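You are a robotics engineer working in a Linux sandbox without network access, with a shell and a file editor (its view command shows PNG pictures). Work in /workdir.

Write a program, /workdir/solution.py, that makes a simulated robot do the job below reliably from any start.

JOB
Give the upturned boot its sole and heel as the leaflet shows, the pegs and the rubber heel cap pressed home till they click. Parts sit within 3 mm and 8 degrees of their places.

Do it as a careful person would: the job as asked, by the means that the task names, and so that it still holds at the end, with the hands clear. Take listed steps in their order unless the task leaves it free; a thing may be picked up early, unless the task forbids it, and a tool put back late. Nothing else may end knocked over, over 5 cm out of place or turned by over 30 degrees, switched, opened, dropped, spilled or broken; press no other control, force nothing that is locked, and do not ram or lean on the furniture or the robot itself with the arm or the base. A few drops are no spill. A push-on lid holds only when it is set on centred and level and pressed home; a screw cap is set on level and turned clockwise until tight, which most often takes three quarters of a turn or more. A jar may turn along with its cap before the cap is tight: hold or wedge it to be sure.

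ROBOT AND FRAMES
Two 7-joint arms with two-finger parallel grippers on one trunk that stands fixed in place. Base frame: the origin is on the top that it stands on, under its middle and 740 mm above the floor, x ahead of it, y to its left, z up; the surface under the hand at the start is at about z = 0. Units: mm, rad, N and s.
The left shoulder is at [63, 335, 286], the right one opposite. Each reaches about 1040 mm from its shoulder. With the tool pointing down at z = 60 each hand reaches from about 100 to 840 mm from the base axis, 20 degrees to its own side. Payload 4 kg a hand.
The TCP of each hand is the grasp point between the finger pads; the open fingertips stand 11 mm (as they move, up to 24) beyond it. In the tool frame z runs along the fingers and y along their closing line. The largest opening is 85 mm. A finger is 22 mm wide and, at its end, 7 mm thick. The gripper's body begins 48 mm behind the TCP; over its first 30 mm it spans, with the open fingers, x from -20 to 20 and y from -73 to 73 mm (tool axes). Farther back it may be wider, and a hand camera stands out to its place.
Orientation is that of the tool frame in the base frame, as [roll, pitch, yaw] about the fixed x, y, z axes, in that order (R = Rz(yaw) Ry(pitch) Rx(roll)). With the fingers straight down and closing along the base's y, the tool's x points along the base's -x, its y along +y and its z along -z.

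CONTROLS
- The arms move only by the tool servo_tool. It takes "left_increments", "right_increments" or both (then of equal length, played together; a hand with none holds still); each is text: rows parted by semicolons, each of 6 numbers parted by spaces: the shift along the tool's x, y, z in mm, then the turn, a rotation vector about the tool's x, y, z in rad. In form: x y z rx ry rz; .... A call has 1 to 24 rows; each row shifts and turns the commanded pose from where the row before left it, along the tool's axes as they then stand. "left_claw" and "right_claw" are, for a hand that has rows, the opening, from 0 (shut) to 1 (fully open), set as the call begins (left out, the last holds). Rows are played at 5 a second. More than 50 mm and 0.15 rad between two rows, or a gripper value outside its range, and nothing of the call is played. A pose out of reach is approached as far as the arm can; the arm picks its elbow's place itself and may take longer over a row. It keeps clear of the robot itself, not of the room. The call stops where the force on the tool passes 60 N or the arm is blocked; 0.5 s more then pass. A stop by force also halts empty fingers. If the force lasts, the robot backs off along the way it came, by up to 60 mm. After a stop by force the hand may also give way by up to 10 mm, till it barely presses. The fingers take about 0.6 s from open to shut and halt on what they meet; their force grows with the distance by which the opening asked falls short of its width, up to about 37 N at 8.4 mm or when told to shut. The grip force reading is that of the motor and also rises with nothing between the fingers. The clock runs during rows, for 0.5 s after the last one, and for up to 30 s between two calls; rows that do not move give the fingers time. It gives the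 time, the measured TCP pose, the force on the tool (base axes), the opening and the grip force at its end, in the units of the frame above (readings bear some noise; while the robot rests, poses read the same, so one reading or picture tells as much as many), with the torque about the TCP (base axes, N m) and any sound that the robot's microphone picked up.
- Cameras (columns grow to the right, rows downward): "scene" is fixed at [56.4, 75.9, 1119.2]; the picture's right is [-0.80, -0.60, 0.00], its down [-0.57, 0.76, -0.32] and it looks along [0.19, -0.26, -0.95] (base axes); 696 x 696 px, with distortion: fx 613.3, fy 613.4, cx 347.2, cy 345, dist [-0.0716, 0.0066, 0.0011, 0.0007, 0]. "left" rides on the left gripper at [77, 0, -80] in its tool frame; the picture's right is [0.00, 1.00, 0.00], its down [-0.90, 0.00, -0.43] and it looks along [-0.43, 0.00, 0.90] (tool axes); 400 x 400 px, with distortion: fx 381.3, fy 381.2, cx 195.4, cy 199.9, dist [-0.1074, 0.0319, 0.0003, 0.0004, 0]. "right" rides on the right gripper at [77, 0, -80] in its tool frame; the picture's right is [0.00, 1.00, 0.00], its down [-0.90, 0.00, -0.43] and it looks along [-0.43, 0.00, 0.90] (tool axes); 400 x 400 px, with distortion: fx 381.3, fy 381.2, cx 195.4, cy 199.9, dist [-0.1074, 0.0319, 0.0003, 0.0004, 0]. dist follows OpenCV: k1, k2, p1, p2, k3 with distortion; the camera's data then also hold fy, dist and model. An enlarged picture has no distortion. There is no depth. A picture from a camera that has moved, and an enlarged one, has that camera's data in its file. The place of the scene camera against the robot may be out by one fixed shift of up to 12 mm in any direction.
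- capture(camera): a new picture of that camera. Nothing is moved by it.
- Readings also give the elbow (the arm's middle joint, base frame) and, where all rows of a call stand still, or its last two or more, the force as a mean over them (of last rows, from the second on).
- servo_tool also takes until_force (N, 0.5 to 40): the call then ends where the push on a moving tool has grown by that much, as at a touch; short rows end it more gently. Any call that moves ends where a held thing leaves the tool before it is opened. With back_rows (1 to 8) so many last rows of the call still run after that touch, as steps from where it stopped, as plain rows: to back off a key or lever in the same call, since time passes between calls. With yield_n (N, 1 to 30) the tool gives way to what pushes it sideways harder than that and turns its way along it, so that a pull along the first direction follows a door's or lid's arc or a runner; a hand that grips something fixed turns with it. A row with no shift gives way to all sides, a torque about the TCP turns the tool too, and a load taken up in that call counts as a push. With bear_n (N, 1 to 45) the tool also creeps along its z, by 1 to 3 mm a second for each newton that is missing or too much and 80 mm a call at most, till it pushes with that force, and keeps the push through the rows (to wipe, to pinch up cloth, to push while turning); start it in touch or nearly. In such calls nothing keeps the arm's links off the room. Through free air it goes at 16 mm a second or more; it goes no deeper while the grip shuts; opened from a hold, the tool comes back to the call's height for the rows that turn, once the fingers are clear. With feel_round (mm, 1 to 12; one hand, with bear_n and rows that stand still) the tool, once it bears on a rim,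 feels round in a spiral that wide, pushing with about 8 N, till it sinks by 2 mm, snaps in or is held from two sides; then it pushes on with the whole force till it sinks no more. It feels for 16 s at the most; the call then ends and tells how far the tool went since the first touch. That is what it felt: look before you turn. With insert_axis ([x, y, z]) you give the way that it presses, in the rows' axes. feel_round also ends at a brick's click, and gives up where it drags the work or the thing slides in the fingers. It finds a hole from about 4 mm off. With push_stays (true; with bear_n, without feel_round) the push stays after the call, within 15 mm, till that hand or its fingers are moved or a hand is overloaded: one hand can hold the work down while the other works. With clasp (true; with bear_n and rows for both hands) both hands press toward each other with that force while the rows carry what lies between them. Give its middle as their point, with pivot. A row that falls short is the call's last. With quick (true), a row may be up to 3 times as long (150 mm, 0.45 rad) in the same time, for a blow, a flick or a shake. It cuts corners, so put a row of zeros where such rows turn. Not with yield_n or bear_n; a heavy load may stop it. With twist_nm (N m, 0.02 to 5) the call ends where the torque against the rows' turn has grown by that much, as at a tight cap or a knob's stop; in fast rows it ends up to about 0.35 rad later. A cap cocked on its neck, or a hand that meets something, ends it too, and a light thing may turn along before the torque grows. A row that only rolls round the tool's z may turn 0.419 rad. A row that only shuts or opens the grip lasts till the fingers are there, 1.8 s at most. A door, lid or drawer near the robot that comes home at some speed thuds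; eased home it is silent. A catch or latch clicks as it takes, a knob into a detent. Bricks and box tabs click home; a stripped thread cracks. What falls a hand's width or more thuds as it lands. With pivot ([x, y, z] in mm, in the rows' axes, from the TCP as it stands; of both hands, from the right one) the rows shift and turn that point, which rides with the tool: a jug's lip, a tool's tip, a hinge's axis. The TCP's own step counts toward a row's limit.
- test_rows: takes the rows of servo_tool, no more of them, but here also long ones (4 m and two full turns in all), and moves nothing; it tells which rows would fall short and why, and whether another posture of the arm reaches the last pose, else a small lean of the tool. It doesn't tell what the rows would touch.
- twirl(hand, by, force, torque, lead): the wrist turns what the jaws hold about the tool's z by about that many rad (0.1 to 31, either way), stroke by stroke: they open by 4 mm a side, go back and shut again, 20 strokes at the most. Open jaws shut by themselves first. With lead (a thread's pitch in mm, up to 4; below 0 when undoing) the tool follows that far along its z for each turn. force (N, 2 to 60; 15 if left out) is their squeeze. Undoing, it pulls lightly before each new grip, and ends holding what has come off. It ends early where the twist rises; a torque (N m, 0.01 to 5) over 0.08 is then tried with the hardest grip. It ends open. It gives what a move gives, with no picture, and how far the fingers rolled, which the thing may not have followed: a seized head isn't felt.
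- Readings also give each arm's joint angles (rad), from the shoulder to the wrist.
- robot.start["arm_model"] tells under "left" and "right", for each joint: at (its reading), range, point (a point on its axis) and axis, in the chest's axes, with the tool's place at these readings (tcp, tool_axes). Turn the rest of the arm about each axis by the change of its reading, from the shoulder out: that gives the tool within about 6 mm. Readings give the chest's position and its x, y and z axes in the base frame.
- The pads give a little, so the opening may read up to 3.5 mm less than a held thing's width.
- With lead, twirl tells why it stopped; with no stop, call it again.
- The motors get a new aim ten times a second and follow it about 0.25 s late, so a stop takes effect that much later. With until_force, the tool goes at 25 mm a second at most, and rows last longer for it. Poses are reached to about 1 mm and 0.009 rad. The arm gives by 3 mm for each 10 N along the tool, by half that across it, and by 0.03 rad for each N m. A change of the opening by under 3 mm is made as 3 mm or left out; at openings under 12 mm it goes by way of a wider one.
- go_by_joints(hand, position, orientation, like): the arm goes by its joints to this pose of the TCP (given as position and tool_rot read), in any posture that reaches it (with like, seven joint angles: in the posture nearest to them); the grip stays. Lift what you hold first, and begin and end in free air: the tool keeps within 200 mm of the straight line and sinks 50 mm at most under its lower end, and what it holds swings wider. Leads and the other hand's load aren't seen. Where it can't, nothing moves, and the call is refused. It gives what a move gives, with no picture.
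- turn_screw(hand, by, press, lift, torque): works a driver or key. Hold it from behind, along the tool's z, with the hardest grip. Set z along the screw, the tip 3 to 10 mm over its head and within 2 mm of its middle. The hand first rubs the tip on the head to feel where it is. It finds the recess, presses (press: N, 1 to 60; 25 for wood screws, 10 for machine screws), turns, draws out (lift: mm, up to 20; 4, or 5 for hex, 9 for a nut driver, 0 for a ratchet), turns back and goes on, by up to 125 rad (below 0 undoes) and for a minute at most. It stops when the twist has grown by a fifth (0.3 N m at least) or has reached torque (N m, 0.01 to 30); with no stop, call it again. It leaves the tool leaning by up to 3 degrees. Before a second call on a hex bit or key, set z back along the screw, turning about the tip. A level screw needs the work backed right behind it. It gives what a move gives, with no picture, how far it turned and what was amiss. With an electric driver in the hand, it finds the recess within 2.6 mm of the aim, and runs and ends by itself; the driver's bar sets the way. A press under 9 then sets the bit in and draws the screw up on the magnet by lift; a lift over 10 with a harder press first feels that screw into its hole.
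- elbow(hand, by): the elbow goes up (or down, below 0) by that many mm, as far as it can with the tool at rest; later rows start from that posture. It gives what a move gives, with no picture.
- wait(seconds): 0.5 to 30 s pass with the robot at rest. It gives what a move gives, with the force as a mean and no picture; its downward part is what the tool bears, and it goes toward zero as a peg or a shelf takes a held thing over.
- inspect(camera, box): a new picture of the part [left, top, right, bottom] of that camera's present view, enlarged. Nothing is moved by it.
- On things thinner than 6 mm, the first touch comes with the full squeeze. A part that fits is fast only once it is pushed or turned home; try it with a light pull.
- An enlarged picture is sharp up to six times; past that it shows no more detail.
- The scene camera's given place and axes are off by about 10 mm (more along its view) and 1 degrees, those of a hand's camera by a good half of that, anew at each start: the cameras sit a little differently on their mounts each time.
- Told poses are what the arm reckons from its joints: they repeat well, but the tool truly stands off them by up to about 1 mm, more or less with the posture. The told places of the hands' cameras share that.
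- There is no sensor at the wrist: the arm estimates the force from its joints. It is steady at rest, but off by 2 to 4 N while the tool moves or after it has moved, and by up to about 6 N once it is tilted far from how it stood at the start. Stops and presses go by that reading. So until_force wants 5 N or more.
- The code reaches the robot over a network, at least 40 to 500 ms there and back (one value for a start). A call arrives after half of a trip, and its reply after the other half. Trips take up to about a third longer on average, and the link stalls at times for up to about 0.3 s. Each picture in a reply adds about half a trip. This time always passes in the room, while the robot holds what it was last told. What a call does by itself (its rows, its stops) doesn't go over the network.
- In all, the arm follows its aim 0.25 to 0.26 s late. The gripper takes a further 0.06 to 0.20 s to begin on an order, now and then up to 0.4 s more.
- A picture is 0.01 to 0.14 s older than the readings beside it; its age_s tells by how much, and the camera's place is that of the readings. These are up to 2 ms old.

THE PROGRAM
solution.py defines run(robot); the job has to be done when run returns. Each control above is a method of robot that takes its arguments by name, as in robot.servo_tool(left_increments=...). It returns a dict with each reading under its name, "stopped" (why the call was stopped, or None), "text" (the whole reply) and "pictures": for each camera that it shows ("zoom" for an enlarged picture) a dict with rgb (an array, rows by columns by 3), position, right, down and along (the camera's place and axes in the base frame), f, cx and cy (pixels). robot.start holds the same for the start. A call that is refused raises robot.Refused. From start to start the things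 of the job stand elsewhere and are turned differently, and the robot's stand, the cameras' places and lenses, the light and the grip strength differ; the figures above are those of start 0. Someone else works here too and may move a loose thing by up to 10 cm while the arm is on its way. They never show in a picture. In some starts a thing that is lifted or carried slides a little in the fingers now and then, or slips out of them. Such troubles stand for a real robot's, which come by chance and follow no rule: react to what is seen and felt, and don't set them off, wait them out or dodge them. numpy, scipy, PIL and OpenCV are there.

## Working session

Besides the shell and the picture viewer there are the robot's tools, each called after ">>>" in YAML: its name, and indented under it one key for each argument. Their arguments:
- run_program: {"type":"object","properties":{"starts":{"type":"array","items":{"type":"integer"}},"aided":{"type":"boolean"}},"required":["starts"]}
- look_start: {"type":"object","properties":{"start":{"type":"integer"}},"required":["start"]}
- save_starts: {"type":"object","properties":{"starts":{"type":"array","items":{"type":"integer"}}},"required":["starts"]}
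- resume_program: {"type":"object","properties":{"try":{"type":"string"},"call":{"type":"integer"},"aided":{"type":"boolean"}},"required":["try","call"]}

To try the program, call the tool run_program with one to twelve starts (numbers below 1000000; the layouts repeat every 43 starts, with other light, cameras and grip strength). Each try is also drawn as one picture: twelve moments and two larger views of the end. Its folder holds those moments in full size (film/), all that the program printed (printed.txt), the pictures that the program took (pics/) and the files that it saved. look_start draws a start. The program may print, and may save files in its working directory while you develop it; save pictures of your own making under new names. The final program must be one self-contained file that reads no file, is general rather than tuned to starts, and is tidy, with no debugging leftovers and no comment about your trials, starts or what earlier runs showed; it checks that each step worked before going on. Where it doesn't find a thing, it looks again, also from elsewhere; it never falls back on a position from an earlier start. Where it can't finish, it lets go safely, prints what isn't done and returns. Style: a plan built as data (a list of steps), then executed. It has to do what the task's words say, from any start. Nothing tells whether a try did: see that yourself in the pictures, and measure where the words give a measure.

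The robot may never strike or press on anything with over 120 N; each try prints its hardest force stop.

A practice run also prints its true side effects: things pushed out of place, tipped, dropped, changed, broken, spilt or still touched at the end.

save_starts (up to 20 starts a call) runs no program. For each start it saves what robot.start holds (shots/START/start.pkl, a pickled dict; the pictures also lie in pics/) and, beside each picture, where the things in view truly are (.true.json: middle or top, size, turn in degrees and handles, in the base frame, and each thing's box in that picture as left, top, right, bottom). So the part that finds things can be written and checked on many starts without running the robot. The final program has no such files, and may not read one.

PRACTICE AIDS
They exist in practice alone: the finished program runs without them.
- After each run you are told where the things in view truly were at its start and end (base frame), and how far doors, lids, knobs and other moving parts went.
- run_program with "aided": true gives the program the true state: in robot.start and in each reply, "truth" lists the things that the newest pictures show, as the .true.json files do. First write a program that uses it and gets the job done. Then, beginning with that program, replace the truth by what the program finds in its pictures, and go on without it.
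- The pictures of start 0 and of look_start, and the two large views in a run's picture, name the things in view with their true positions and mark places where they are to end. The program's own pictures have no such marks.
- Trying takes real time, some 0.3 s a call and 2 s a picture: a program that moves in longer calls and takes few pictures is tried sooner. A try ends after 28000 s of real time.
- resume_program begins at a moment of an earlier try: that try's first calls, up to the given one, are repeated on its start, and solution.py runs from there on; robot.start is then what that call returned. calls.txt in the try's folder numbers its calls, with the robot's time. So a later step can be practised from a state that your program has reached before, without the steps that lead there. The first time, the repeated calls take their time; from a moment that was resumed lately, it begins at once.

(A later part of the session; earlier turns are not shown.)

```bash
cd /workdir && cat dev/p7*.py dev/p8*.py
```

```text
# ------------------------------------------------------------------------------------------------------------- grips

# tool: the tool's pose in the part's frame; squeeze: how far the fingers are sent under the part's width.
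Grip = namedtuple("Grip", "tool width pitch cost squeeze", defaults=(20.0,))
PITCHES = (0, 10, -10, 20, -20, 32, -32, 45, 60)
HOVER = 45.0            # how far the hand stands back from a part while it measures it
PLAY = 9.0              # how much wider than a part the fingers open
PAD_HALF_WIDTH = 11.0
BOARD = 10.5            # height of the boards on the table
FARTHEST_HOLD = 126.0   # from the rear hole, for putting a sole on the pegs
GIVE = 0.8              # how far the arm's aim has to go for each newton of push


def grips_at(site, yaws, width, cost=0.0, pitches=PITCHES):
    """Grips whose fingertips reach down to a site of a part, and no further."""
    grips = []
    for yaw, pitch in product(yaws, pitches):
        shift = PAD_HALF_WIDTH * np.clip(pitch / 25, -1, 1)
        rise = (PAD_HALF_WIDTH - abs(shift)) * abs(np.sin(pitch * DEGREE))
        tool = site @ move(z=rise) @ downward(yaw * DEGREE, pitch * DEGREE) @ move(shift, 0, -fingertip(width))
        grips.append(Grip(tool, width, pitch, cost))
    return grips


def grips_across(shape, x, height, cost=0.0, yaws=(0, 180)):
    """Grips from side to side of a plate, with the fingertips at a height over its underside."""
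    rim = shape.points[shape.walls > 0]
    sides = rim[np.abs(rim[:, 0] - x) < 0.7 * PAD_HALF_WIDTH, 1]
    low, middle, high = shape.arched * arch(x + np.array([-1, 0, 1]) * PAD_HALF_WIDTH)
    site = move(x, (sides.max() + sides.min()) / 2, middle + height, pitch=np.arctan2(low - high, 2 * PAD_HALF_WIDTH))
    return grips_at(site, yaws, np.ptp(sides), cost)


def grips_along(shape, height, cost=0.0):
    """Grips from end to end of a plate."""
    return grips_at(move(shape.middle[0], 0, height), (90, -90), shape.size, cost)


def peg_grips(shape, frame):
    if frame[2, 2] > 0.7:
        return grips_at(move(z=PEG_LENGTH - 14), range(0, 360, 15), 2 * PEG_RADIUS, pitches=PITCHES[:7])
    ends = [inverse(LYING) @ move(x, 0, -1.5) for x in (-12, 12)]
    return [grip._replace(squeeze=3) for end in ends for grip in grips_at(end, (0, 180), 2 * PEG_RADIUS)]


def shank_grips(shape, _):
    return (grips_across(shape, 0, -1) + grips_along(shape, -1, 2.5)
            + grips_across(shape, -16, -1, 3) + grips_across(shape, 16, -1, 3))


def cork_grips(shape, _):
    return grips_across(shape, 0, 1.2) + grips_along(shape, 1.2)


def sole_grips(shape, _):
    """Best at the heel, with the holes between the fingers; the toe serves only to move the sole elsewhere."""
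    sites = ((14, 0), (24, 0.5), (5, 1.5), (42, 3), (60, 4), (82, 4), (112, 4), (135, 6), (150, 7), (160, 8))
    return [grip for x, cost in sites for grip in grips_across(shape, x, -1.5, cost)]


def soft_sole_grips(shape, _):
    """A soft sole is held weakly, so best at its middle; far from there it needs a harder squeeze."""
    offsets = (0, -10, 10, -22, 22, -40, 38, -65, 53, 68, 78)
    return [grip._replace(squeeze=20 + max(abs(x) - 15, 0)) for x in offsets
            for grip in grips_across(shape, 82 + x, -2.5, abs(x) / 9)]


def heel_grips(shape, _):
    return grips_along(shape, 0.8) + grips_across(shape, 22, 0.8, 4)


def pad_corners(tool, width):
    return apply(tool, list(product((-PAD_HALF_WIDTH, PAD_HALF_WIDTH), (-width / 2, width / 2), [fingertip(width)])))


def release_height(step, tool, width):
    """How far over its seat a part is let go so that the fingertips stay clear; tool is given in the seat's frame."""
    tips = pad_corners(tool, width)
    return max(step.rim + 0.6 - np.min(tips[:, 2] - step.shape.arched * arch(tips[:, 0])), 0)


def taking(bench, step, frame, grip):
    """The tool's pose for a grip on a lying part, lifted where the fingertips would meet the table or the boot."""
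    tool = frame @ grip.tool
    if frame[2, 3] > SEAT_HEIGHT - 10 and step.entry > step.rim:
        return raised(tool, release_height(step, inverse(bench.room.boot @ step.seat) @ tool, grip.width))
    return raised(tool, max(-pad_corners(tool, grip.width)[:, 2].min(), 0))


def approach(tool, distance):
    """The pose from which the tool comes down to a low one."""
    return raised(backed(tool, distance), distance * max(0.9 + tool[2, 2], 0))


def crowding(room, picture, bare, tool, width):
    """A cost for what of a hand would come down low over anything but bare table, which is given as an image."""
    sides = np.outer((1, -1), width / 2 + np.array([0, 5, 10])).ravel()
    tips = apply(tool, list(product((-10, 0, 10), sides, [fingertip(width)])))
    blocked = (tips[:, 2] < BOARD) * (1 - picture.sample(bare, (tips * [1, 1, 0] + BOARD * UP)[:, None])[0][:, 0])
    body = placed(tool, hand_balls(width)[FINGER_BALLS:])
    low = body[body[:, 2] - body[:, 3] < 0.8 * CLUTTER]
    return 6 * (blocked.sum() > 0.9) + 12 * blocked.mean() + 8 * np.any(room.free_space(low) < 20)


def workable(arm, tool, width, lift):
    """Joint angles with which an arm works at a pose and at the lifted one that it comes from, or None."""
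    angles = arm.solve(tool) if tool[2, 2] < 0.2 else None
    before = None if angles is None else arm.solve(lift)
    if before is None or np.abs(angles - before).max() > 0.6:
        return None
    for frame, joints in ((tool, angles), (lift, before)):
        if arm.gaps(arm.balls(joints, width, frame, loaded=False)[PAD_BALLS:], floor=0, alone=True).min() < 1.5:
            return None
    return angles


def strain(angles):
    return 0.25 * abs(angles[6]) + abs(angles[2]) + abs(angles[4])


def seating(bench, arm, step, held, width):
    """The pose on the boot, of all that look alike, in which an arm puts a held part most handily, or None."""
    choices = []
    for twin in step.twins:
        seat, grasp = bench.boots[arm.name] @ step.seat @ twin, twin @ inverse(held)
        height, tool = release_height(step, grasp, width), seat @ inverse(held)
        if height < step.entry + 2 and pad_corners(grasp, width)[:, 0].mean() < FARTHEST_HOLD:
            angles = workable(arm, raised(tool, height), width + PLAY, raised(tool, step.entry + 20))
            choices += [] if angles is None else [(strain(angles), seat)]
    return min(choices, key=first)[1] if choices else None


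def best_grip(bench, step, frame, choices, limit=np.inf):
    """Of some (cost, grip), the arm and the grip that suit best for taking a part that lies at a pose, or None.

    It costs more where the part would have to be set down again, to be taken another way.
    """
    best = None
    choices = [(cost + 1.5 * (arm is not bench.active), arm, grip) for cost, grip in choices for arm in bench.arms.values()]
    for cost, arm, grip in sorted(choices, key=first):
        tool = taking(bench, step, frame, grip)
        angles = workable(arm, tool, grip.width + PLAY, approach(tool, HOVER)) if cost < limit else None
        if angles is not None and cost + strain(angles) < limit:
            cost += strain(angles) + 6 * (seating(bench, arm, step, inverse(tool) @ frame, grip.width) is None)
            if cost < limit:
                best, limit = (arm, grip), cost
    return best


# ---------------------------------------------------------------------------------------------------------- handling

PROBES = [(0, 0)] + [1.4 * turn(number * np.pi / 3 * UP)[0, :2] for number in (0, 3, 1, 4, 2, 5)]
SPOTS = np.array(list(product(np.arange(-200.0, 640, 30), np.arange(-660.0, 680, 30), [0.0])))


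class Fitter:
    """Carries out one step of the plan, and starts over from what it sees wherever something goes amiss."""

    def __init__(self, bench, step):
        self.bench, self.step = bench, step
        self.arm = self.grip = None
        self.found = None       # the part as it was last seen lying
        self.held = None        # its pose in the hand, while it is held
        self.misses = 0         # how often it has been brought to the boot since it was taken
        self.places = []        # where to look for it first
        self.tumbled = False    # whether it has ever fallen, and may show either side
        self.tried = []         # where the fingertips have been sent to take it, and what it costs to try that again

    def attempt(self):
        """Takes the step as far as it goes in one handling of the part. Tells whether it is done."""
        step = self.step
        self.recover()
        if self.held is None:
            if step.shape is PEG and self.arm is not None and self.hole_is_filled() and self.press():
                return True
            found = locate(self.bench, step.shape, self.places)
            self.found = found = with_side(found) if self.tumbled else found
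            self.places = [apply(found.pose, found.shape.middle)]
            if found.side > 0 and self.in_place(found.pose):
                return not step.push or self.press()
            self.pick()
        seat = self.bring()
        if seat is None:
            self.set_down()
            return False
        step.lower(self, seat)
        self.places = [apply(seat, step.shape.middle)]
        self.let_go(raised(self.arm.aim, HOVER))
        return (self.arm.clicked or self.press()) if step.push else self.check(seat)

    def recover(self):
        """After a setback: finds out whether the part is still held, and takes the hand up into free air."""
        arm = self.arm
        if arm is None:
            return
        self.bench.unseen = TABLE_GRID
        if self.held is not None:
            arm.call("wait", seconds=1)
            if not self.is_gripped():
                self.held, arm.load, self.tumbled = None, NO_BALLS, True
                below = apply(arm.tool, fingertip(0) * UP) * [1, 1, 0] + 10 * UP
                boot = apply(self.bench.room.boot, (65, 0, 12))
                self.places = [boot, below][::1 if length((below - boot)[:2]) < 70 else -1]
        balls = arm.balls(arm.angles, arm.width)
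        if arm.gaps(balls).min() < min(arm.gaps(balls + [0, 0, 35, 0]).min(), 5):
            arm.line(raised(arm.aim, 35), 6, until_force=15)

    def is_gripped(self):
        return max(self.grip.width - self.grip.squeeze + 1, 2.5) < self.arm.width < self.grip.width + 4

    def in_place(self, frame):
        """Whether a part with this pose sits where it belongs."""
        about = move(*self.step.shape.middle)
        for twin in self.step.twins:
            miss = gap(self.bench.boots[self.bench.active.name] @ self.step.seat @ twin @ about, frame @ about)
            if length(miss[:2]) < 2.3 and -4 < miss[2] * twin[2, 2] < 2.2 and length(miss[3:]) < 4 * DEGREE:
                return True
        return False

    def hole_is_filled(self):
        hole = self.step.seat @ move(z=PEG_DEPTH)
        arm = self.bench.view((self.bench.room.boot @ hole)[:3, 3], 180)
        return arm is not None and not open_hole(arm.look(), self.bench.boots[arm.name] @ hole)

    def choose_grip(self):
        """The arm and the grip for the part as it lies. One that lies upside down is taken with a far tilted hand."""
        found, picture = self.found, self.bench.overviews[-1]
        bare, choices = np.float32(picture.table()), []
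        for grip in self.step.grips(found.shape, found.pose):
            tool = taking(self.bench, self.step, found.pose, grip)
            tips = apply(tool, fingertip(grip.width) * UP)
            again = sum(cost for place, axis, cost in self.tried if length(tips - place) < 12 and abs(axis @ tool[:3, 1]) > 0.9)
            crowd = crowding(self.bench.room, picture, bare, tool, grip.width + PLAY)
            choices.append((grip.cost + abs(grip.pitch - 60 * (found.side < 0)) / 8 + again + crowd, grip))
        step = self.step if found.side > 0 else self.step._replace(twins=[])
        best = best_grip(self.bench, step, found.pose, choices)
        if best is None:
            raise Trouble("no hand can take it where it lies")
        return best

    def pick(self):
        """Measures the part from just above, takes it and lifts it."""
        bench, step, (shape, _, frame, spread, pictures) = self.bench, self.step, self.found
        self.arm, self.grip = arm, grip = self.choose_grip()
        bench.make_way(arm, frame[:3, 3], bench.room.boot[:3, 3])
        tool = taking(bench, step, frame, grip)
        self.tried.append([apply(tool, fingertip(grip.width) * UP), tool[:3, 1], 1.5])
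        arm.travel(approach(tool, HOVER))
        arm.open(grip.width + PLAY)
        pictures = pictures + [arm.look(corners(shape, frame, 8))]
        found = fit(shape, pictures, frame, spread, 4, above_block if shape is PEG and frame[2, 2] > 0.7 else everywhere)
        if found.support < 0.6:
            raise Trouble("it does not lie where it was seen")
        tool = taking(bench, step, found.pose, grip)
        arm.glide(approach(tool, 24), until_force=15)
        thin = self.tumbled and step.shape in (PEG, SHANK)      # then the fingertips go down till they touch
        arm.line(raised(tool, -4 * thin), 3 - thin, until_force=8)
        if arm.tool[2, 3] - tool[2, 3] > 3 + thin:
            self.tried[-1][2] = 8
            raise Trouble("the fingers met something on their way down")
        arm.open(max(grip.width - grip.squeeze, 0))
        soft = self.is_gripped() and arm.width < grip.width - 5 and step.grips is sole_grips
        if soft or not self.is_gripped():
            arm.open(grip.width + PLAY)
            if soft:
                self.step, self.tried = step._replace(grips=soft_sole_grips, lower=Fitter.spread), []
            raise Trouble("it yields, and has to be taken by its middle" if soft else "the fingers did not close on it")
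        self.held, self.misses = inverse(arm.tool) @ found.pose, 0
        arm.load = np.c_[apply(self.held, shape.inner[::4]), np.full(len(shape.inner[::4]), 4)]
        arm.glide(raised(arm.aim, 45), 8)

    def measure(self):
        """Measures how the part sits in the fingers, where it may have slid or yielded. Tells whether it was seen."""
        arm, shape = self.arm, self.found.shape
        if shape.arched and arm.width < self.grip.width - 2.5:
            shape = shape.reshaped(arm.width / self.grip.width)
        frame, tips = arm.tool @ self.held, move(z=-fingertip(arm.width)) @ self.held @ move(*shape.middle)
        picture = arm.look(corners(shape, frame, 12))

        def off_the_pads(points):
            x, _, z = np.moveaxis(apply(self.held, points), -1, 0)
            return (np.abs(x) > PAD_HALF_WIDTH + 2) | (z > fingertip(arm.width) + 2)

        best = None
        for give in (0, 5, 12):
            x, _, z = give * np.abs(arm.tool[2, :3])
            if shape is PEG:
                spread, keep = doubt(0.6 + x, 0.4, 0.6 + z, 0.01, 0.01, 0.01), off_the_pads
            else:
                spread, keep = doubt(1 + give, 0.5, 0.6 + 0.6 * give, 0.015, 0.03 + 0.03 * give, 0.009), everywhere
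            found = fit(shape, [picture], frame, doubt_at(tips, spread), 3 + give, keep)
            best = found if best is None or found.support > max(best.support + 0.1, 0.5) else best
            if best.support > 0.8:
                break
        if best.support > 0.45:
            self.held = inverse(arm.tool) @ best.pose
        return best.support > 0.45

    def bring(self):
        """Carries the part to over its seat. Gives the seat, or None where the part has to be taken anew."""
        arm, step = self.arm, self.step
        self.misses += 1
        fit_to_go = (self.measure() or step.shape is PEG) and self.found.side > 0 and self.misses <= 2
        seat = seating(self.bench, arm, step, self.held, arm.width) if fit_to_go else None
        if seat is not None:
            arm.travel(raised(seat @ inverse(self.held), step.entry + 20))
            if not (self.measure() or step.shape is PEG and self.is_gripped()):
                raise Trouble("it was not seen in the hand")
        return seat

    def lay(self, seat, height=0.3):
        """Lets the part down as far as the fingers allow, or to a height over its seat."""
        arm, grasp = self.arm, inverse(self.held)
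        if (arm.aim @ self.held)[2, 3] - seat[2, 3] > self.step.entry + 10:
            arm.glide(raised(seat @ grasp, self.step.entry + 4), 6, until_force=8)
        arm.line(raised(seat @ grasp, max(release_height(self.step, grasp, self.grip.width), height)), 1.5, until_force=8)

    def feel_in(self, seat):
        """Starts the pegs in their holes: straight down or, if they meet the rims, a little to one side after another."""
        arm, step, held = self.arm, self.step, self.held
        for offset in PROBES:
            place = move(*offset) @ seat
            arm.glide(raised(place @ inverse(self.held), step.entry + 3), 5, until_force=10 + 10 * any(offset))
            arm.line(raised(place @ inverse(self.held), step.entry - 7), 1.5, until_force=8)
            if not self.is_gripped() or step.shape.arched and not self.measure():
                raise Trouble("it was not seen in the hand")
            if (arm.tool @ self.held)[2, 3] - seat[2, 3] < step.entry - 2.5:
                return place
            if length(gap(held, self.held)[3:]) > 12 * DEGREE:
                break
        raise Trouble("the pegs did not find the holes")

    def thread(self, seat):
        self.lay(self.feel_in(seat))

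    def push(self, seat):
        """Starts the part on its way in and pushes it home."""
        self.arm.clicked = False
        home = self.feel_in(seat) @ inverse(self.held)
        self.arm.line(raised(home, -GIVE * self.step.push), 1.5, until_force=self.step.push)

    def spread(self, seat):
        """A squashed sole's holes do not fit: it is let go just over the pegs, spreads, sinks, and is then squared up."""
        arm = self.arm
        self.lay(seat, self.step.entry + 0.8)
        arm.open(FULL_OPENING)
        self.lay(seat)
        arm.open(self.grip.width - 2)

    def press(self):
        """Pushes the part home with the shut fingertips. Tells whether it clicked or stands firm at its right height."""
        arm = self.arm = self.bench.active
        crown = self.bench.boots[arm.name] @ self.step.seat @ self.step.crown
        tools = [move(*crown[:3, 3]) @ downward(heading(arm.aim) + yaw) @ move(0, 3.5, -fingertip(0))
                 for yaw in np.array([0, 45, -45, 90, -90, 135, -135, 180]) * DEGREE]
        tool = next((tool for tool in tools if workable(arm, tool, 0, raised(tool, HOVER)) is not None), tools[0])
        arm.travel(raised(tool, HOVER))
        arm.clicked = False
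        arm.glide(raised(tool, 14), 8, opening=0, rest=3)
        for force in (25, 40):
            arm.line(raised(tool, -GIVE * force), 1.5, until_force=force)
            depth = tool[2, 3] - arm.tool[2, 3]
            if arm.clicked or depth > 4:
                break
        arm.line(raised(tool, HOVER), 8)
        return arm.clicked or abs(depth) < 1.3

    def check(self, seat):
        """Tells by a picture whether the part sits where it belongs."""
        shape = self.step.shape
        found = fit(shape, [self.arm.look(corners(shape, seat, 8))], seat, doubt(1, 1, 4, 0.03, 0.03, 0.04), 3)
        return found.support > 0.7 and self.in_place(found.pose)

    def let_go(self, retreat):
        arm = self.arm
        arm.open(max(arm.width, self.grip.width) + PLAY)
        self.held, arm.load = None, NO_BALLS
        arm.glide(retreat)

    def resting_places(self):
        """The tool's poses for leaving the held part on bare table, the best first: as it was taken or, if it is upside
        down, on its edge and leaning so that it tips over."""
        arm, room, side = self.arm, self.bench.room, self.found.side
        spots = SPOTS[(room.free_space(SPOTS) > 20) & (room.distance(SPOTS + 30 * UP) > 40)]
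        pitches = [(self.grip.pitch, 20 * (side < 0))]
        for pitch in range(-70, 81, 10) if side < 0 else ():
            lean = -(downward(0, pitch * DEGREE) @ self.held)[2, 2]
            pitches += [(pitch, 18 - 12 * lean)] * int(lean > 0.25)
        choices = []
        for (pitch, cost), yaw in product(pitches, np.arange(-6, 6) * np.pi / 6):
            tool = downward(heading(arm.aim) + yaw, pitch * DEGREE)
            balls = placed(tool, np.vstack([hand_balls(self.grip.width + PLAY)[PAD_BALLS:], arm.load]))
            bottoms, part = balls[:, 2] - balls[:, 3], slice(-len(arm.load), None)
            height = max(-bottoms[part].min() - 2, 2.5 - bottoms[:part.start].min(), -pad_corners(tool, arm.width)[:, 2].min())
            low, need = balls[bottoms + height < CLUTTER, :3], 30 + np.ptp(bottoms[part])
            space = np.minimum(room.free_space(spots[:, None] + low).min(1), need) / need
            costs = (cost + max(bottoms[part].min() + height, 0) / 4 + 0.3 * abs(yaw) - 25 * space
                     + length(spots - arm.tool[:3, 3]) / 150)
            choices += [(cost, spot_ + height * UP, tool) for cost, spot_ in zip(costs[space > 0], spots[space > 0])]
        return (move(*place) @ tool for _, place, tool in sorted(choices, key=first))

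    def set_down(self):
        """Leaves the part on bare table, where it can be taken well."""
        arm, bench, shape = self.arm, self.bench, self.found.shape
        for tool in self.resting_places():
            frame = tool @ self.held
            if workable(arm, tool, self.grip.width + PLAY, raised(tool, 60)) is None:
                continue
            grips = [(grip.cost + abs(grip.pitch) / 8, grip) for grip in self.step.grips(shape, frame)]
            if self.found.side > 0 and best_grip(bench, self.step, frame, grips, limit=5) is None:
                continue
            bench.make_way(arm, tool[:3, 3])
            if arm.route(raised(tool, 60)):
                arm.travel(raised(tool, 60))
                arm.line(tool, 4, until_force=7)
                self.places, self.tried = [apply(frame, shape.middle) * [1, 1, 0] + 10 * UP], []
                return self.let_go(approach(arm.aim, 1.5 * HOVER))
        raise Trouble("there is no place to set it down")


# -------------------------------------------------------------------------------------------------------------- plan

# seat: the part's pose on the boot; twins: the turns that leave it looking the same; grips: gives the ways to take it;
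# entry: how far over the seat it first meets the boot; rim: the height of what lies under the fingers; lower: how it is
# let down; push and crown: the force that makes it click and where that is put.
Step = namedtuple("Step", "name shape seat twins grips entry rim lower push crown", defaults=(0, None))
HALF_TURNS = [move(), move(yaw=np.pi)]
PEG_TURNS = [move(yaw=yaw * np.pi / 12) @ end for yaw in range(24) for end in (move(), move(z=PEG_LENGTH, roll=np.pi))]


def peg_step(number):
    return Step(f"peg {number + 1}", PEG, move(*HOLES[number], -PEG_DEPTH), PEG_TURNS, peg_grips, PEG_DEPTH, PEG_DEPTH,
                Fitter.push, 15, move(z=PEG_LENGTH))


def layer_step(name, shape, height):
    grips = sole_grips if shape.arched else heel_grips
    return Step(name, shape, move(z=height), [move()], grips, PEG_TOP - height, 0, Fitter.thread)


PLAN = [
    peg_step(0),
    peg_step(1),
    peg_step(2),
    Step("steel shank", SHANK, move(66.5, 0, arch(66.5), pitch=-RAMP) @ move(z=-6), HALF_TURNS, shank_grips, 8, 6, Fitter.lay),
    Step("cork filler", CORK, move(118, 3.5, arch(118) - 4), HALF_TURNS, cork_grips, 4, 4, Fitter.lay),
    layer_step("leather midsole", MIDSOLE, 0),
    layer_step("rubber outsole", OUTSOLE, 4),
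    layer_step("brown heel lift", BROWN_LIFT, 8.5),
    layer_step("cream heel lift", CREAM_LIFT, 12.9),
    layer_step("red heel lift", RED_LIFT, 17.3),
    layer_step("rubber heel cap", CAP, 21.7)._replace(lower=Fitter.push, push=22, crown=move(*HEEL_MIDDLE, CAP.top)),
]
ATTEMPTS = 12


def persist(name, attempt, *arguments):
    """Repeats an attempt until it tells of success."""
    for _ in range(ATTEMPTS):
        try:
            if attempt(*arguments):
                return
        except Trouble as trouble:
            print(f"{name}: {trouble}")
    raise Trouble(f"{name} did not succeed")


def prepare(bench):
    persist("the survey of the table", bench.survey)
    for arm in bench.arms.values():
        persist(f"truing the {arm.name} camera", bench.true_camera, arm)


def execute(bench, plan):
    """Carries out the steps in their order. Gives the fitter that was at work last, and the steps that are not done."""
    for number, step in enumerate(plan):
        fitter = Fitter(bench, step)
        try:
            persist(f"fitting the {step.name}", fitter.attempt)
        except Trouble:
            return fitter, plan[number:]
        if step.shape is PEG:
            bench.room.pegs.append(step.seat[:2, 3])
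    return fitter, []


def run(robot):
    bench, undone = Bench(robot), PLAN
    try:
        prepare(bench)
        fitter, undone = execute(bench, PLAN)
        fitter.recover()
        if fitter.held is not None:
            fitter.set_down()
        bench.active.line(raised(bench.active.aim, 60), until_force=10)
    except Trouble as trouble:
        print(f"Stopped: {trouble}.")
    print(f"Not done: {', '.join(step.name for step in undone)}." if undone else "The sole and the heel are fitted.")
```

```bash
cd /workdir && cat dev/p2*.py dev/p5*.py dev/p6*.py
```

```text
# ------------------------------------------------------------------------------------------------------------ shapes
# The boot's frame has its origin in the rear peg hole, x toward the toe and z up. Soles, lifts and the cap have theirs
# under their rear hole, the other parts under their middle.

INSOLE = [(-12.4, 0), (-11, -9.2), (-5.4, -16.1), (5, -20.6), (20, -23.7), (40, -25.7), (58, -26.9), (76, -28.5),
          (94, -29.8), (112, -30.1), (130.1, -28.5), (146.4, -24.3), (158.6, -18.2), (167, -10.7), (171, -0.1),
          (170.6, 10.2), (165.5, 19.4), (155.9, 25.4), (141.9, 29.8), (126, 31.5), (110, 31.4), (93.9, 29.5),
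          (77.9, 26.9), (66, 25.1), (56, 24.5), (40, 24.6), (20, 23.5), (5, 20.7), (-5.4, 16.1), (-11, 9.2)]
HOLES = [(22, -12), (22, 12), (0, 0)]
HEEL_MIDDLE = np.mean(HOLES, axis=0)
BREAST = 36.0           # where the flat front of the heel lies
SEAT_HEIGHT = 142.6     # of the boot's heel seat above the table
RAMP = np.arctan2(9.42, 54.7)
PEG_LENGTH, PEG_RADIUS, PEG_CHAMFER, PEG_DEPTH = 34.5, 3.0, 1.2, 8.0
PEG_TOP = PEG_LENGTH - PEG_DEPTH

# A colour as log(red / green), log(blue / green) and log(green), each less that of the table, and their tolerances.
Colour = namedtuple("Colour", "red blue light hue_spread light_spread", defaults=(0.06, 0.35))


def arch(x):
    """Height of the insole along the boot."""
    return np.interp(x, [39.3, 94, 141, 241], [0, 9.42, 9.42, -4.2])


def resample(loop, spacing):
    """Evenly spaced points along a closed polygon."""
    loop = np.vstack([loop, loop[:1]])
    run = np.r_[0, np.cumsum(length(np.diff(loop, axis=0)))]
    spots = np.linspace(0, run[-1], int(run[-1] / spacing), endpoint=False)
    return np.c_[np.interp(spots, run, loop[:, 0]), np.interp(spots, run, loop[:, 1])]


def sole_outline(margin):
    knots = np.array(INSOLE + INSOLE[:1])
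    run = np.r_[0, np.cumsum(length(np.diff(knots, axis=0)))]
    curve, spots = CubicSpline(run, knots, bc_type="periodic"), np.arange(0, run[-1], 0.5)
    return curve(spots) + margin * unit(curve(spots, 1))[:, ::-1] * [1, -1]


def heel_outline(margin):
    outline = sole_outline(margin)
    return outline[outline[:, 0] <= BREAST + 0.25]


def rounded_box(x, y, size_x, size_y, radius):
    angles = (np.arange(64) + 0.5) * np.pi / 32
    ring = np.c_[np.cos(angles), np.sin(angles)]
    return (x, y) + np.sign(ring) * (size_x / 2 - radius, size_y / 2 - radius) + radius * ring


def peg_holes(radius):
    return [rounded_box(x, y, 2 * radius, 2 * radius, radius) for x, y in HOLES]


class Plate:
    """A flat or arched part, given by the outlines in its upper face (all anticlockwise)."""

    shading = 0.6       # how much the log of the brightness varies over it

    def __init__(self, outline, thickness, colour, holes=(), pockets=(), arched=False, top=None):
        self.outline, self.holes, self.thickness, self.colour = outline, holes, thickness, colour
        self.top = thickness if top is None else top
        self.arched = arched
        self.size = np.ptp(outline[:, 0])
        self.middle = self.on_top((outline.min(0) + outline.max(0))[None] / 2)[0]
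        loops = [(outline, 1, 1.2 + self.size / 80)] + [(loop, -1, 1.3) for loop in holes]
        edges = []
        for loop, side, spacing in loops + [(loop, -1, 4.0) for loop in pockets]:
            fine = self.on_top(resample(loop, spacing / 4))
            tangents = unit(np.roll(fine, -1, axis=0) - np.roll(fine, 1, axis=0))
            edges.append(np.c_[fine, tangents, side * np.cross(tangents, UP), np.full(len(fine), side > 0)][::4])
        edges = np.vstack(edges)
        self.points, self.tangents, self.outward = edges[:, :3], edges[:, 3:6], edges[:, 6:9]
        self.walls = edges[:, 9] * thickness
        self.inner = (self.points - 2.0 * self.outward)[self.walls > 0]

    def on_top(self, places):
        return np.c_[places, self.top + self.arched * arch(places[:, 0])]

    def reshaped(self, factor):
        """The part with its width scaled by a factor; -1 turns it over."""
        sign = int(np.sign(factor))
        outline, *holes = [loop[::sign] * [1, factor] for loop in [self.outline, *self.holes]]
        return Plate(outline, self.thickness, self.colour, holes, arched=sign * self.arched)

    def edges(self, eye):
        """Points on the edges seen from the eye, their tangents, outward directions and the walls under them."""
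        return self.points, self.tangents, self.outward, self.walls


class Peg:
    """A chamfered dowel along z."""

    size, colour, arched, shading = PEG_LENGTH, Colour(0.42, -0.2, -0.05, 0.12, 0.5), False, 3.0
    middle = PEG_LENGTH / 2 * UP
    inner = np.outer(np.arange(2, PEG_LENGTH - 1), UP)

    def edges(self, eye):
        """The silhouette from the eye: two straight sides and the two rounded ends."""
        view = unit(self.middle - eye)
        side = unit(np.cross(view, UP))
        along = np.cross(side, view)
        heights = np.outer(np.linspace(2, PEG_LENGTH - 2, 26), UP)
        points = [heights + PEG_RADIUS * side, heights - PEG_RADIUS * side]
        outward = [np.tile(side, (26, 1)), np.tile(-side, (26, 1))]
        angles = np.linspace(25, 155, 9) * DEGREE
        for end, sign in ((0, -1), (PEG_LENGTH, 1)):
            normals = np.outer(np.cos(angles), side) + sign * np.outer(np.sin(angles), along)
            spokes = unit(normals * [1, 1, 0])
            face = end * UP + (PEG_RADIUS - PEG_CHAMFER) * spokes
            shoulder = (end - sign * PEG_CHAMFER) * UP + PEG_RADIUS * spokes
            points.append(np.where(np.sum((face - shoulder) * normals, axis=1, keepdims=True) > 0, face, shoulder))
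            outward.append(normals)
        points, outward = np.vstack(points), np.vstack(outward)
        tangents = np.cross(view, outward)
        tangents[:52] = UP
        return points, tangents, outward, np.zeros(len(points))


BOOT = Plate(sole_outline(0), 7.0, Colour(0.33, -0.175, 0.27), peg_holes(3.25), arched=True, top=0,
             pockets=[rounded_box(66.5, 0, 52, 14, 3.2), rounded_box(118, 3.5, 44, 42, 8.2)])
PEG_BLOCK = Plate(rounded_box(0, 0, 140, 40, 0.5), 16.0, Colour(0.125, 0.155, 0.03, 0.05))
PEG = Peg()
LYING = move(-PEG_LENGTH / 2, 0, PEG_RADIUS, pitch=np.pi / 2)       # a peg's pose when it lies on the origin
# How a loose peg looks from above, lying and standing, with its pose in that outline's frame.
PEG_OUTLINES = [(Plate(rounded_box(0, 0, PEG_LENGTH, 6, 1), PEG_RADIUS, PEG.colour), LYING),
                (Plate(rounded_box(0, 0, 7, 7, 3.5), 25.0, PEG.colour), move())]
SHANK = Plate(rounded_box(0, 0, 50, 12, 3.1), 1.5, Colour(0.17, 0.12, 0.45, 0.035, 0.4))
CORK = Plate(rounded_box(0, 0, 42, 40, 8.3), 4.0, Colour(0.48, -0.33, 0.03, 0.08))
MIDSOLE = Plate(sole_outline(1.5), 4.0, Colour(0.48, -0.32, 0.1, 0.07), peg_holes(3.5), arched=True)
OUTSOLE = Plate(sole_outline(1.5), 4.5, Colour(0.25, 0.115, -0.68), peg_holes(3.5), arched=True)
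BROWN_LIFT = Plate(heel_outline(0.5), 4.4, Colour(0.55, -0.085, -0.5, 0.08), peg_holes(3.55))
CREAM_LIFT = Plate(heel_outline(-0.33), 4.4, Colour(0.26, -0.085, 0.46), peg_holes(3.55))
RED_LIFT = Plate(heel_outline(-1.1), 4.4, Colour(0.92, 0.01, -0.66, 0.14), peg_holes(3.55))
CAP = Plate(heel_outline(-1.63), 6.6, Colour(0.245, 0.115, -0.65))


# --------------------------------------------------------------------------------------------------------- workbench

SURVEY = [("left", move(400, 130, 470) @ downward(0, 10 * DEGREE)),
          ("right", move(310, -280, 470) @ downward(0, 20 * DEGREE)),
          ("left", move(330, 230, 470) @ downward(-90 * DEGREE, 12 * DEGREE)),
          ("right", move(330, -120, 470) @ downward(0, 10 * DEGREE)),
          ("left", move(250, 100, 470) @ downward(40 * DEGREE, 20 * DEGREE)),
          ("right", move(300, -60, 470) @ downward(60 * DEGREE, 25 * DEGREE))]
# Yaw against the arm's own direction, pitch and distance of the views by which a camera is trued on the boot: three of
# the far ones first, then the near ones, which are like those at work.
FAR_VIEWS = [(0, 25, 300), (0, -5, 220), (-75, 45, 240), (0, 50, 240), (75, 25, 220), (-40, 30, 240), (40, 0, 240)]
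NEAR_VIEWS = [(-140, 0, 150), (-90, 25, 160), (-45, 0, 145), (0, 30, 160), (45, 0, 145), (90, 25, 160), (140, 0, 150)]
TABLE_GRID = np.array(list(product(np.arange(-240.0, 640, 80), np.arange(-680.0, 700, 80), [10.0])))
VIEW_DOUBT = doubt(0.3, 0.3, 0.3, 0.002, 0.002, 0.002)      # between two poses of an arm


class Bench:
    """The two arms and what they know of the table."""

    def __init__(self, robot):
        self.robot = robot
        self.left, self.right = Arm(robot, "left"), Arm(robot, "right")
        self.arms = {"left": self.left, "right": self.right}
        self.room = Room([self.left.linkage.shoulder, self.right.linkage.shoulder])
        for arm, other in ((self.left, self.right), (self.right, self.left)):
            arm.room, arm.other = self.room, other
        self.boots = {}         # the boot's pose as each arm measures it
        self.overviews = []
        self.unseen = TABLE_GRID
        self.active = self.right

    def take_in(self, picture):
        """Learns the boot's place and the room's bounds from a wide picture, and keeps it for finding parts."""
        picture.lens.learn_hue(picture)
        self.overviews.append(picture)
        if self.room.boot is None:
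            for hint in spot(BOOT, picture, SEAT_HEIGHT + 5, count=1):
                found = fit(BOOT, [picture], hint.pose, doubt(10, 10, 10, 0.01, 0.01, 0.1), 6)
                if hint.score > 0.55 and found.support > 0.7:
                    self.room.boot = found.pose
        self.room.note(picture)
        clear, inside = picture.sample(cv2.erode(picture.clear, np.ones((25, 25)), borderValue=0), TABLE_GRID[:, None])
        rays = np.linspace(TABLE_GRID, picture.camera[:3, 3], 16)[1:]
        unhidden = self.room.body_distance(rays.reshape(-1, 3)).reshape(15, -1).min(0) > 0
        seen = TABLE_GRID[(clear[:, 0] > 0.9) & inside[:, 0] & unhidden]
        self.unseen = self.unseen[length(self.unseen[:, None] - seen).min(1, initial=99) > 1]
        return picture

    def explore(self, near):
        """Looks at the nearest stretch of table that has not been seen lately. Tells whether there was one."""
        places = self.unseen[self.room.distance(self.unseen) > -25]
        if len(places):
            nearest = places[np.argmin(length(places - near))]
            arm = self.view(places[length(places - nearest) < 170].mean(0), 380) or self.view(nearest, 300)
            self.unseen = self.unseen[length(self.unseen - nearest) > (1 if arm else 90)]
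            if arm:
                self.take_in(arm.look())
        return len(places) > 0

    def survey(self):
        """Looks over the table from high up. Tells whether the boot and the leaflet were found."""
        for arm in self.arms.values():
            arm.lens.learn_hue(arm.first_view)
        for index, (name, tool) in enumerate(SURVEY):
            arm = self.arms[name]
            if index < 3 or self.room.leaflet is None:
                if arm.route(tool) is None:
                    self.make_way(arm, tool[:3, 3])
                arm.travel(tool)
                self.take_in(arm.look())
        for arm in self.arms.values():
            self.room.note(arm.first_view)
        return self.room.leaflet is not None

    def make_way(self, arm, *places):
        """Parks the other arm well away from the places where an arm is going to work."""
        self.active, idle = arm, arm.other

        def distance(angles):
            balls = idle.balls(angles, idle.width)
            rods = [(place * [1, 1, 0], place * [1, 1, 0] + 700 * UP) for place in places]
            rods += [(top, arm.linkage.shoulder + 400 * UP) for _, top in rods]
            return min(np.min(rod_distance(balls[:, :3], *rod) - balls[:, 3]) for rod in rods)

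        choices = [(min(distance(idle.angles), 260), None)]
        for yaw, (reach, height, pitch) in product(np.arange(-120, 121, 15), ((270, 330, 0), (380, 660, 40))):
            tool = move(*idle.linkage.shoulder[:2], height, yaw=yaw * DEGREE) @ move(reach) @ downward(0, pitch * DEGREE)
            angles = idle.posture(tool, 25) if choices[0][0] < 240 else None
            if angles is not None:
                choices.append((min(distance(angles), 260) - 12 * np.abs(angles - idle.angles).max() - 10, tool))
        for _, tool in sorted(choices, key=lambda choice: -choice[0]):
            if tool is None:
                return
            if idle.route(tool):
                return idle.travel(tool)

    def view(self, point, distance, arms=None):
        """Brings a camera to look at a point. Gives its arm, or None."""
        def effort(arm):
            return abs(length(point[:2] - arm.linkage.shoulder[:2]) - 350) + 120 * (arm is not self.active)

        for arm in sorted(arms or self.arms.values(), key=effort):
            self.make_way(arm, point)
            if arm.view(point, distance):
                return arm
        return None

    def true_camera(self, arm):
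        """Measures the boot from several sides, which tells both its pose and how the camera sits on the hand."""
        boot, sightings = self.room.boot, []
        self.make_way(arm, boot[:3, 3], apply(boot, 2 * BOOT.middle))
        outward = np.arctan2(*(boot[:2, 3] - arm.linkage.shoulder[:2])[::-1])
        for view in FAR_VIEWS + NEAR_VIEWS:
            near, (yaw, pitch, distance) = view in NEAR_VIEWS, view
            middle = apply(boot, (40, 0, 0) if near else BOOT.middle)
            tool = arm.viewpoint(middle, distance, outward + yaw * DEGREE, pitch * DEGREE)
            if near != (len(sightings) >= 3) or arm.posture(tool) is None or arm.route(tool) is None:
                continue
            arm.travel(tool)
            picture = arm.look()
            hints = [] if near else spot(BOOT, picture, middle[2], middle, 30, count=1)
            guess, spread = hints[0].pose if hints else boot, 3 if near else 10
            found = fit(BOOT, [picture], guess, doubt(spread, spread, spread, 0.03, 0.03, 0.05), 4 if near else 6)
            if found.support > 0.75:
                sightings.append((picture.told, inverse(picture.camera) @ found.pose, found.doubt + VIEW_DOUBT))
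                boot, arm.lens.error = reconcile(sightings, boot)
                self.room.boot = boot
        self.boots[arm.name] = boot
        return len(sightings) >= 5


def reconcile(sightings, boot):
    """The pose of the level boot and the error of the camera's mount that agree best with sightings of the boot."""
    about = move(*BOOT.middle)

    def unpack(values):
        return move(*values[:3], yaw=values[3]), nudge(values[4:])

    def misfits(values):
        frame, error = unpack(values)
        parts = [np.linalg.solve(np.linalg.cholesky(spread), gap(told @ error @ seen @ about, frame @ about))
                 for told, seen, spread in sightings]
        return np.concatenate(parts + [values[4:] / np.repeat([6, 0.01], 3), [(values[2] - SEAT_HEIGHT) / 0.7]])

    start = np.r_[boot[:3, 3], heading(boot), np.zeros(6)]
    return unpack(least_squares(misfits, start, x_scale=[1, 1, 1, 0.01] + [1] * 3 + [0.01] * 3).x)


# ----------------------------------------------------------------------------------------------------- finding parts

# shape is the part as it shows; side is 1 where it lies right way up and -1 where it lies upside down.
Sighting = namedtuple("Sighting", "shape side pose doubt pictures")
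PEDESTAL = 17.0         # height at which the small parts are laid out


def corners(shape, frame, margin):
    """The corners of a box round a posed shape."""
    points = shape.edges(shape.middle + [300, 0, 100])[0]
    return apply(frame, list(product(*zip(points.min(0) - margin, points.max(0) + margin))))


def tilted(shape, frame, **angles):
    return frame @ move(*shape.middle, **angles) @ move(*-shape.middle)


def guesses(shape, level):
    """Poses, with their doubts, in which a plate may lie where its colour was seen."""
    if shape is PEG_BLOCK:
        yield level, doubt(5, 5, 0.3, 0.005, 0.005, 0.1)
    elif shape.arched:
        for pitch, yaw in product((0, -0.3, 0.3), (0, np.pi)):
            yield tilted(shape, level, yaw=yaw, pitch=pitch), doubt(10, 10, 15, 0.25, 0.25, 0.1)
    else:
        yield level, doubt(5, 5, 10, 0.01, 0.01, 0.1)
        for roll, pitch in ((0, 0), (0.3, 0), (-0.3, 0), (0, 0.3), (0, -0.3)):
            yield tilted(shape, level, roll=roll, pitch=pitch), doubt(5, 5, 10, 0.2, 0.2, 0.2)


def readings(shape, picture, point, radius):
    """The ways in which a loose part may lie near a point, by the colours in a picture."""
    if shape is PEG:
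        for (outline, placing), spread in zip(PEG_OUTLINES, (doubt(8, 4, 4, 0.1, 0.05, 0.01), doubt(4, 4, 5, 0.01, 0.01, 0.01))):
            for hint in spot(outline, picture, point[2] + outline.top - 10, point, radius):
                yield from [Sighting(PEG, 1, hint.pose @ placing, spread, [])] * (hint.score > 0.3)
    else:
        for side in (1, -1) if shape.arched else (1,):
            model = shape if side > 0 else shape.reshaped(side)
            for hint in spot(model, picture, point[2], point, radius, count=2):
                if hint.score > 0.3:
                    yield from (Sighting(model, side, *guess, []) for guess in guesses(model, hint.pose))


def recognise(shape, picture, point, radius):
    """The reading of a picture that its edges bear out best, or None."""
    best, support = None, 0.7
    for reading in readings(shape, picture, point, radius):
        found = fit(reading.shape, [picture], reading.pose, reading.doubt, 3 + shape.size / 30)
        if found.support > support:
            best, support = reading._replace(pose=found.pose), found.support + 0.03
        if found.support > 0.9:
            break
    return best


def examine(bench, arm, shape, point):
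    """Looks for a loose part near a point, and measures it in an enlarged picture. Gives the sighting or None."""
    rough = recognise(shape, bench.take_in(arm.look()), point, 50 if point[2] < 100 else 90)
    if rough is None:
        return None
    picture = arm.look(corners(rough.shape, rough.pose, 10))
    spread = rough.doubt + doubt(0, 0, 0, 0.02, 0.02, 0)
    found = fit(rough.shape, [picture], rough.pose, spread, 3)
    ray = picture.camera[:3, 3] - apply(found.pose, rough.shape.middle)
    sunk = max(2 - apply(found.pose, rough.shape.inner)[:, 2].min(), 0)
    frame = move(*sunk * ray / ray[2]) @ found.pose
    return rough._replace(pose=frame, doubt=spread, pictures=[picture]) if found.support > 0.6 else None


def with_side(found):
    """The sighting of a small plate that has tumbled, with the side that it shows: the shank's back has no rib, the
    cap's has holes, and a lift's outline is not quite the same on both sides."""
    shape, _, frame, spread, pictures = found
    if shape is SHANK:
        over = relief(pictures[0], frame @ move(z=2.5), 15, 4.3) < 0.02
    elif shape is CAP:
        over = relief(pictures[0], frame @ move(HOLES[0][0], 0, CAP.top), 1.5, 18) > 0.07
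    elif shape in (BROWN_LIFT, CREAM_LIFT, RED_LIFT):
        right, wrong = (fit(model, pictures, frame, spread, 2).misfit for model in (shape, shape.reshaped(-1)))
        over = wrong < 0.85 * right
    else:
        over = False
    return found._replace(shape=shape.reshaped(-1), side=-1) if over else found


def leads(bench, shape, places):
    """Points where a plate may lie: the given ones, then what pictures hint at, with new pictures as they run out."""
    height = PEDESTAL + shape.thickness if 40 < shape.size < 100 else max(shape.top, 12)
    read, faint = [], []
    yield from places
    while True:
        unread = [picture for picture in bench.overviews if picture not in read]
        if unread:
            read.append(unread[-1])
            hints = [hint for hint in spot(shape, unread[-1], height) if hint.score > 0.35]
            faint = sorted(faint + [hint for hint in hints if hint.score <= 0.6], key=lambda hint: hint.score)[-4:]
            yield from (apply(hint.pose, shape.middle) for hint in hints if hint.score > 0.6)
        elif faint:
            yield apply(faint.pop().pose, shape.middle)
        elif not bench.explore(places[0] if places else bench.room.boot[:3, 3]):
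            return


def search(bench, shape, points):
    """Looks closely at one point after another until a loose part is found. Gives its sighting or None."""
    tried = []
    for point in points:
        if all(length(point - other) > 45 for other in tried) and bench.room.leaflet_distance(point[None])[0] > -25:
            tried.append(point)
            arm = bench.view(point, 190 + 0.55 * shape.size)
            found = arm and examine(bench, arm, shape, point)
            if found:
                return found
    return None


def above_block(points):
    return points[..., 2] > 14


def peg_in_block(bench):
    """The sighting of a peg that stands in the block, or None."""
    block = search(bench, PEG_BLOCK, leads(bench, PEG_BLOCK, []))
    if block is None:
        return None
    slots = [block.pose @ move(x, 0, 4.0) for x in (-40, 0, 40)
             if not open_hole(block.pictures[-1], block.pose @ move(x, 0, PEG_BLOCK.top))]
    slot = max(slots, key=lambda slot: length(slot[:3, 3] - bench.right.linkage.shoulder), default=None)
    return None if slot is None else Sighting(PEG, 1, slot, doubt(1, 1, 0.7, 0.015, 0.015, 0.01), [])


def locate(bench, shape, places):
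    """Finds a loose part, first at the places where it was last known to be."""
    if shape is PEG:
        found = (search(bench, PEG, places) or peg_in_block(bench)
                 or search(bench, PEG, leads(bench, PEG_OUTLINES[0][0], places)))
    else:
        found = search(bench, shape, leads(bench, shape, places))
    if found is None:
        raise Trouble("it was not found")
    return found
```

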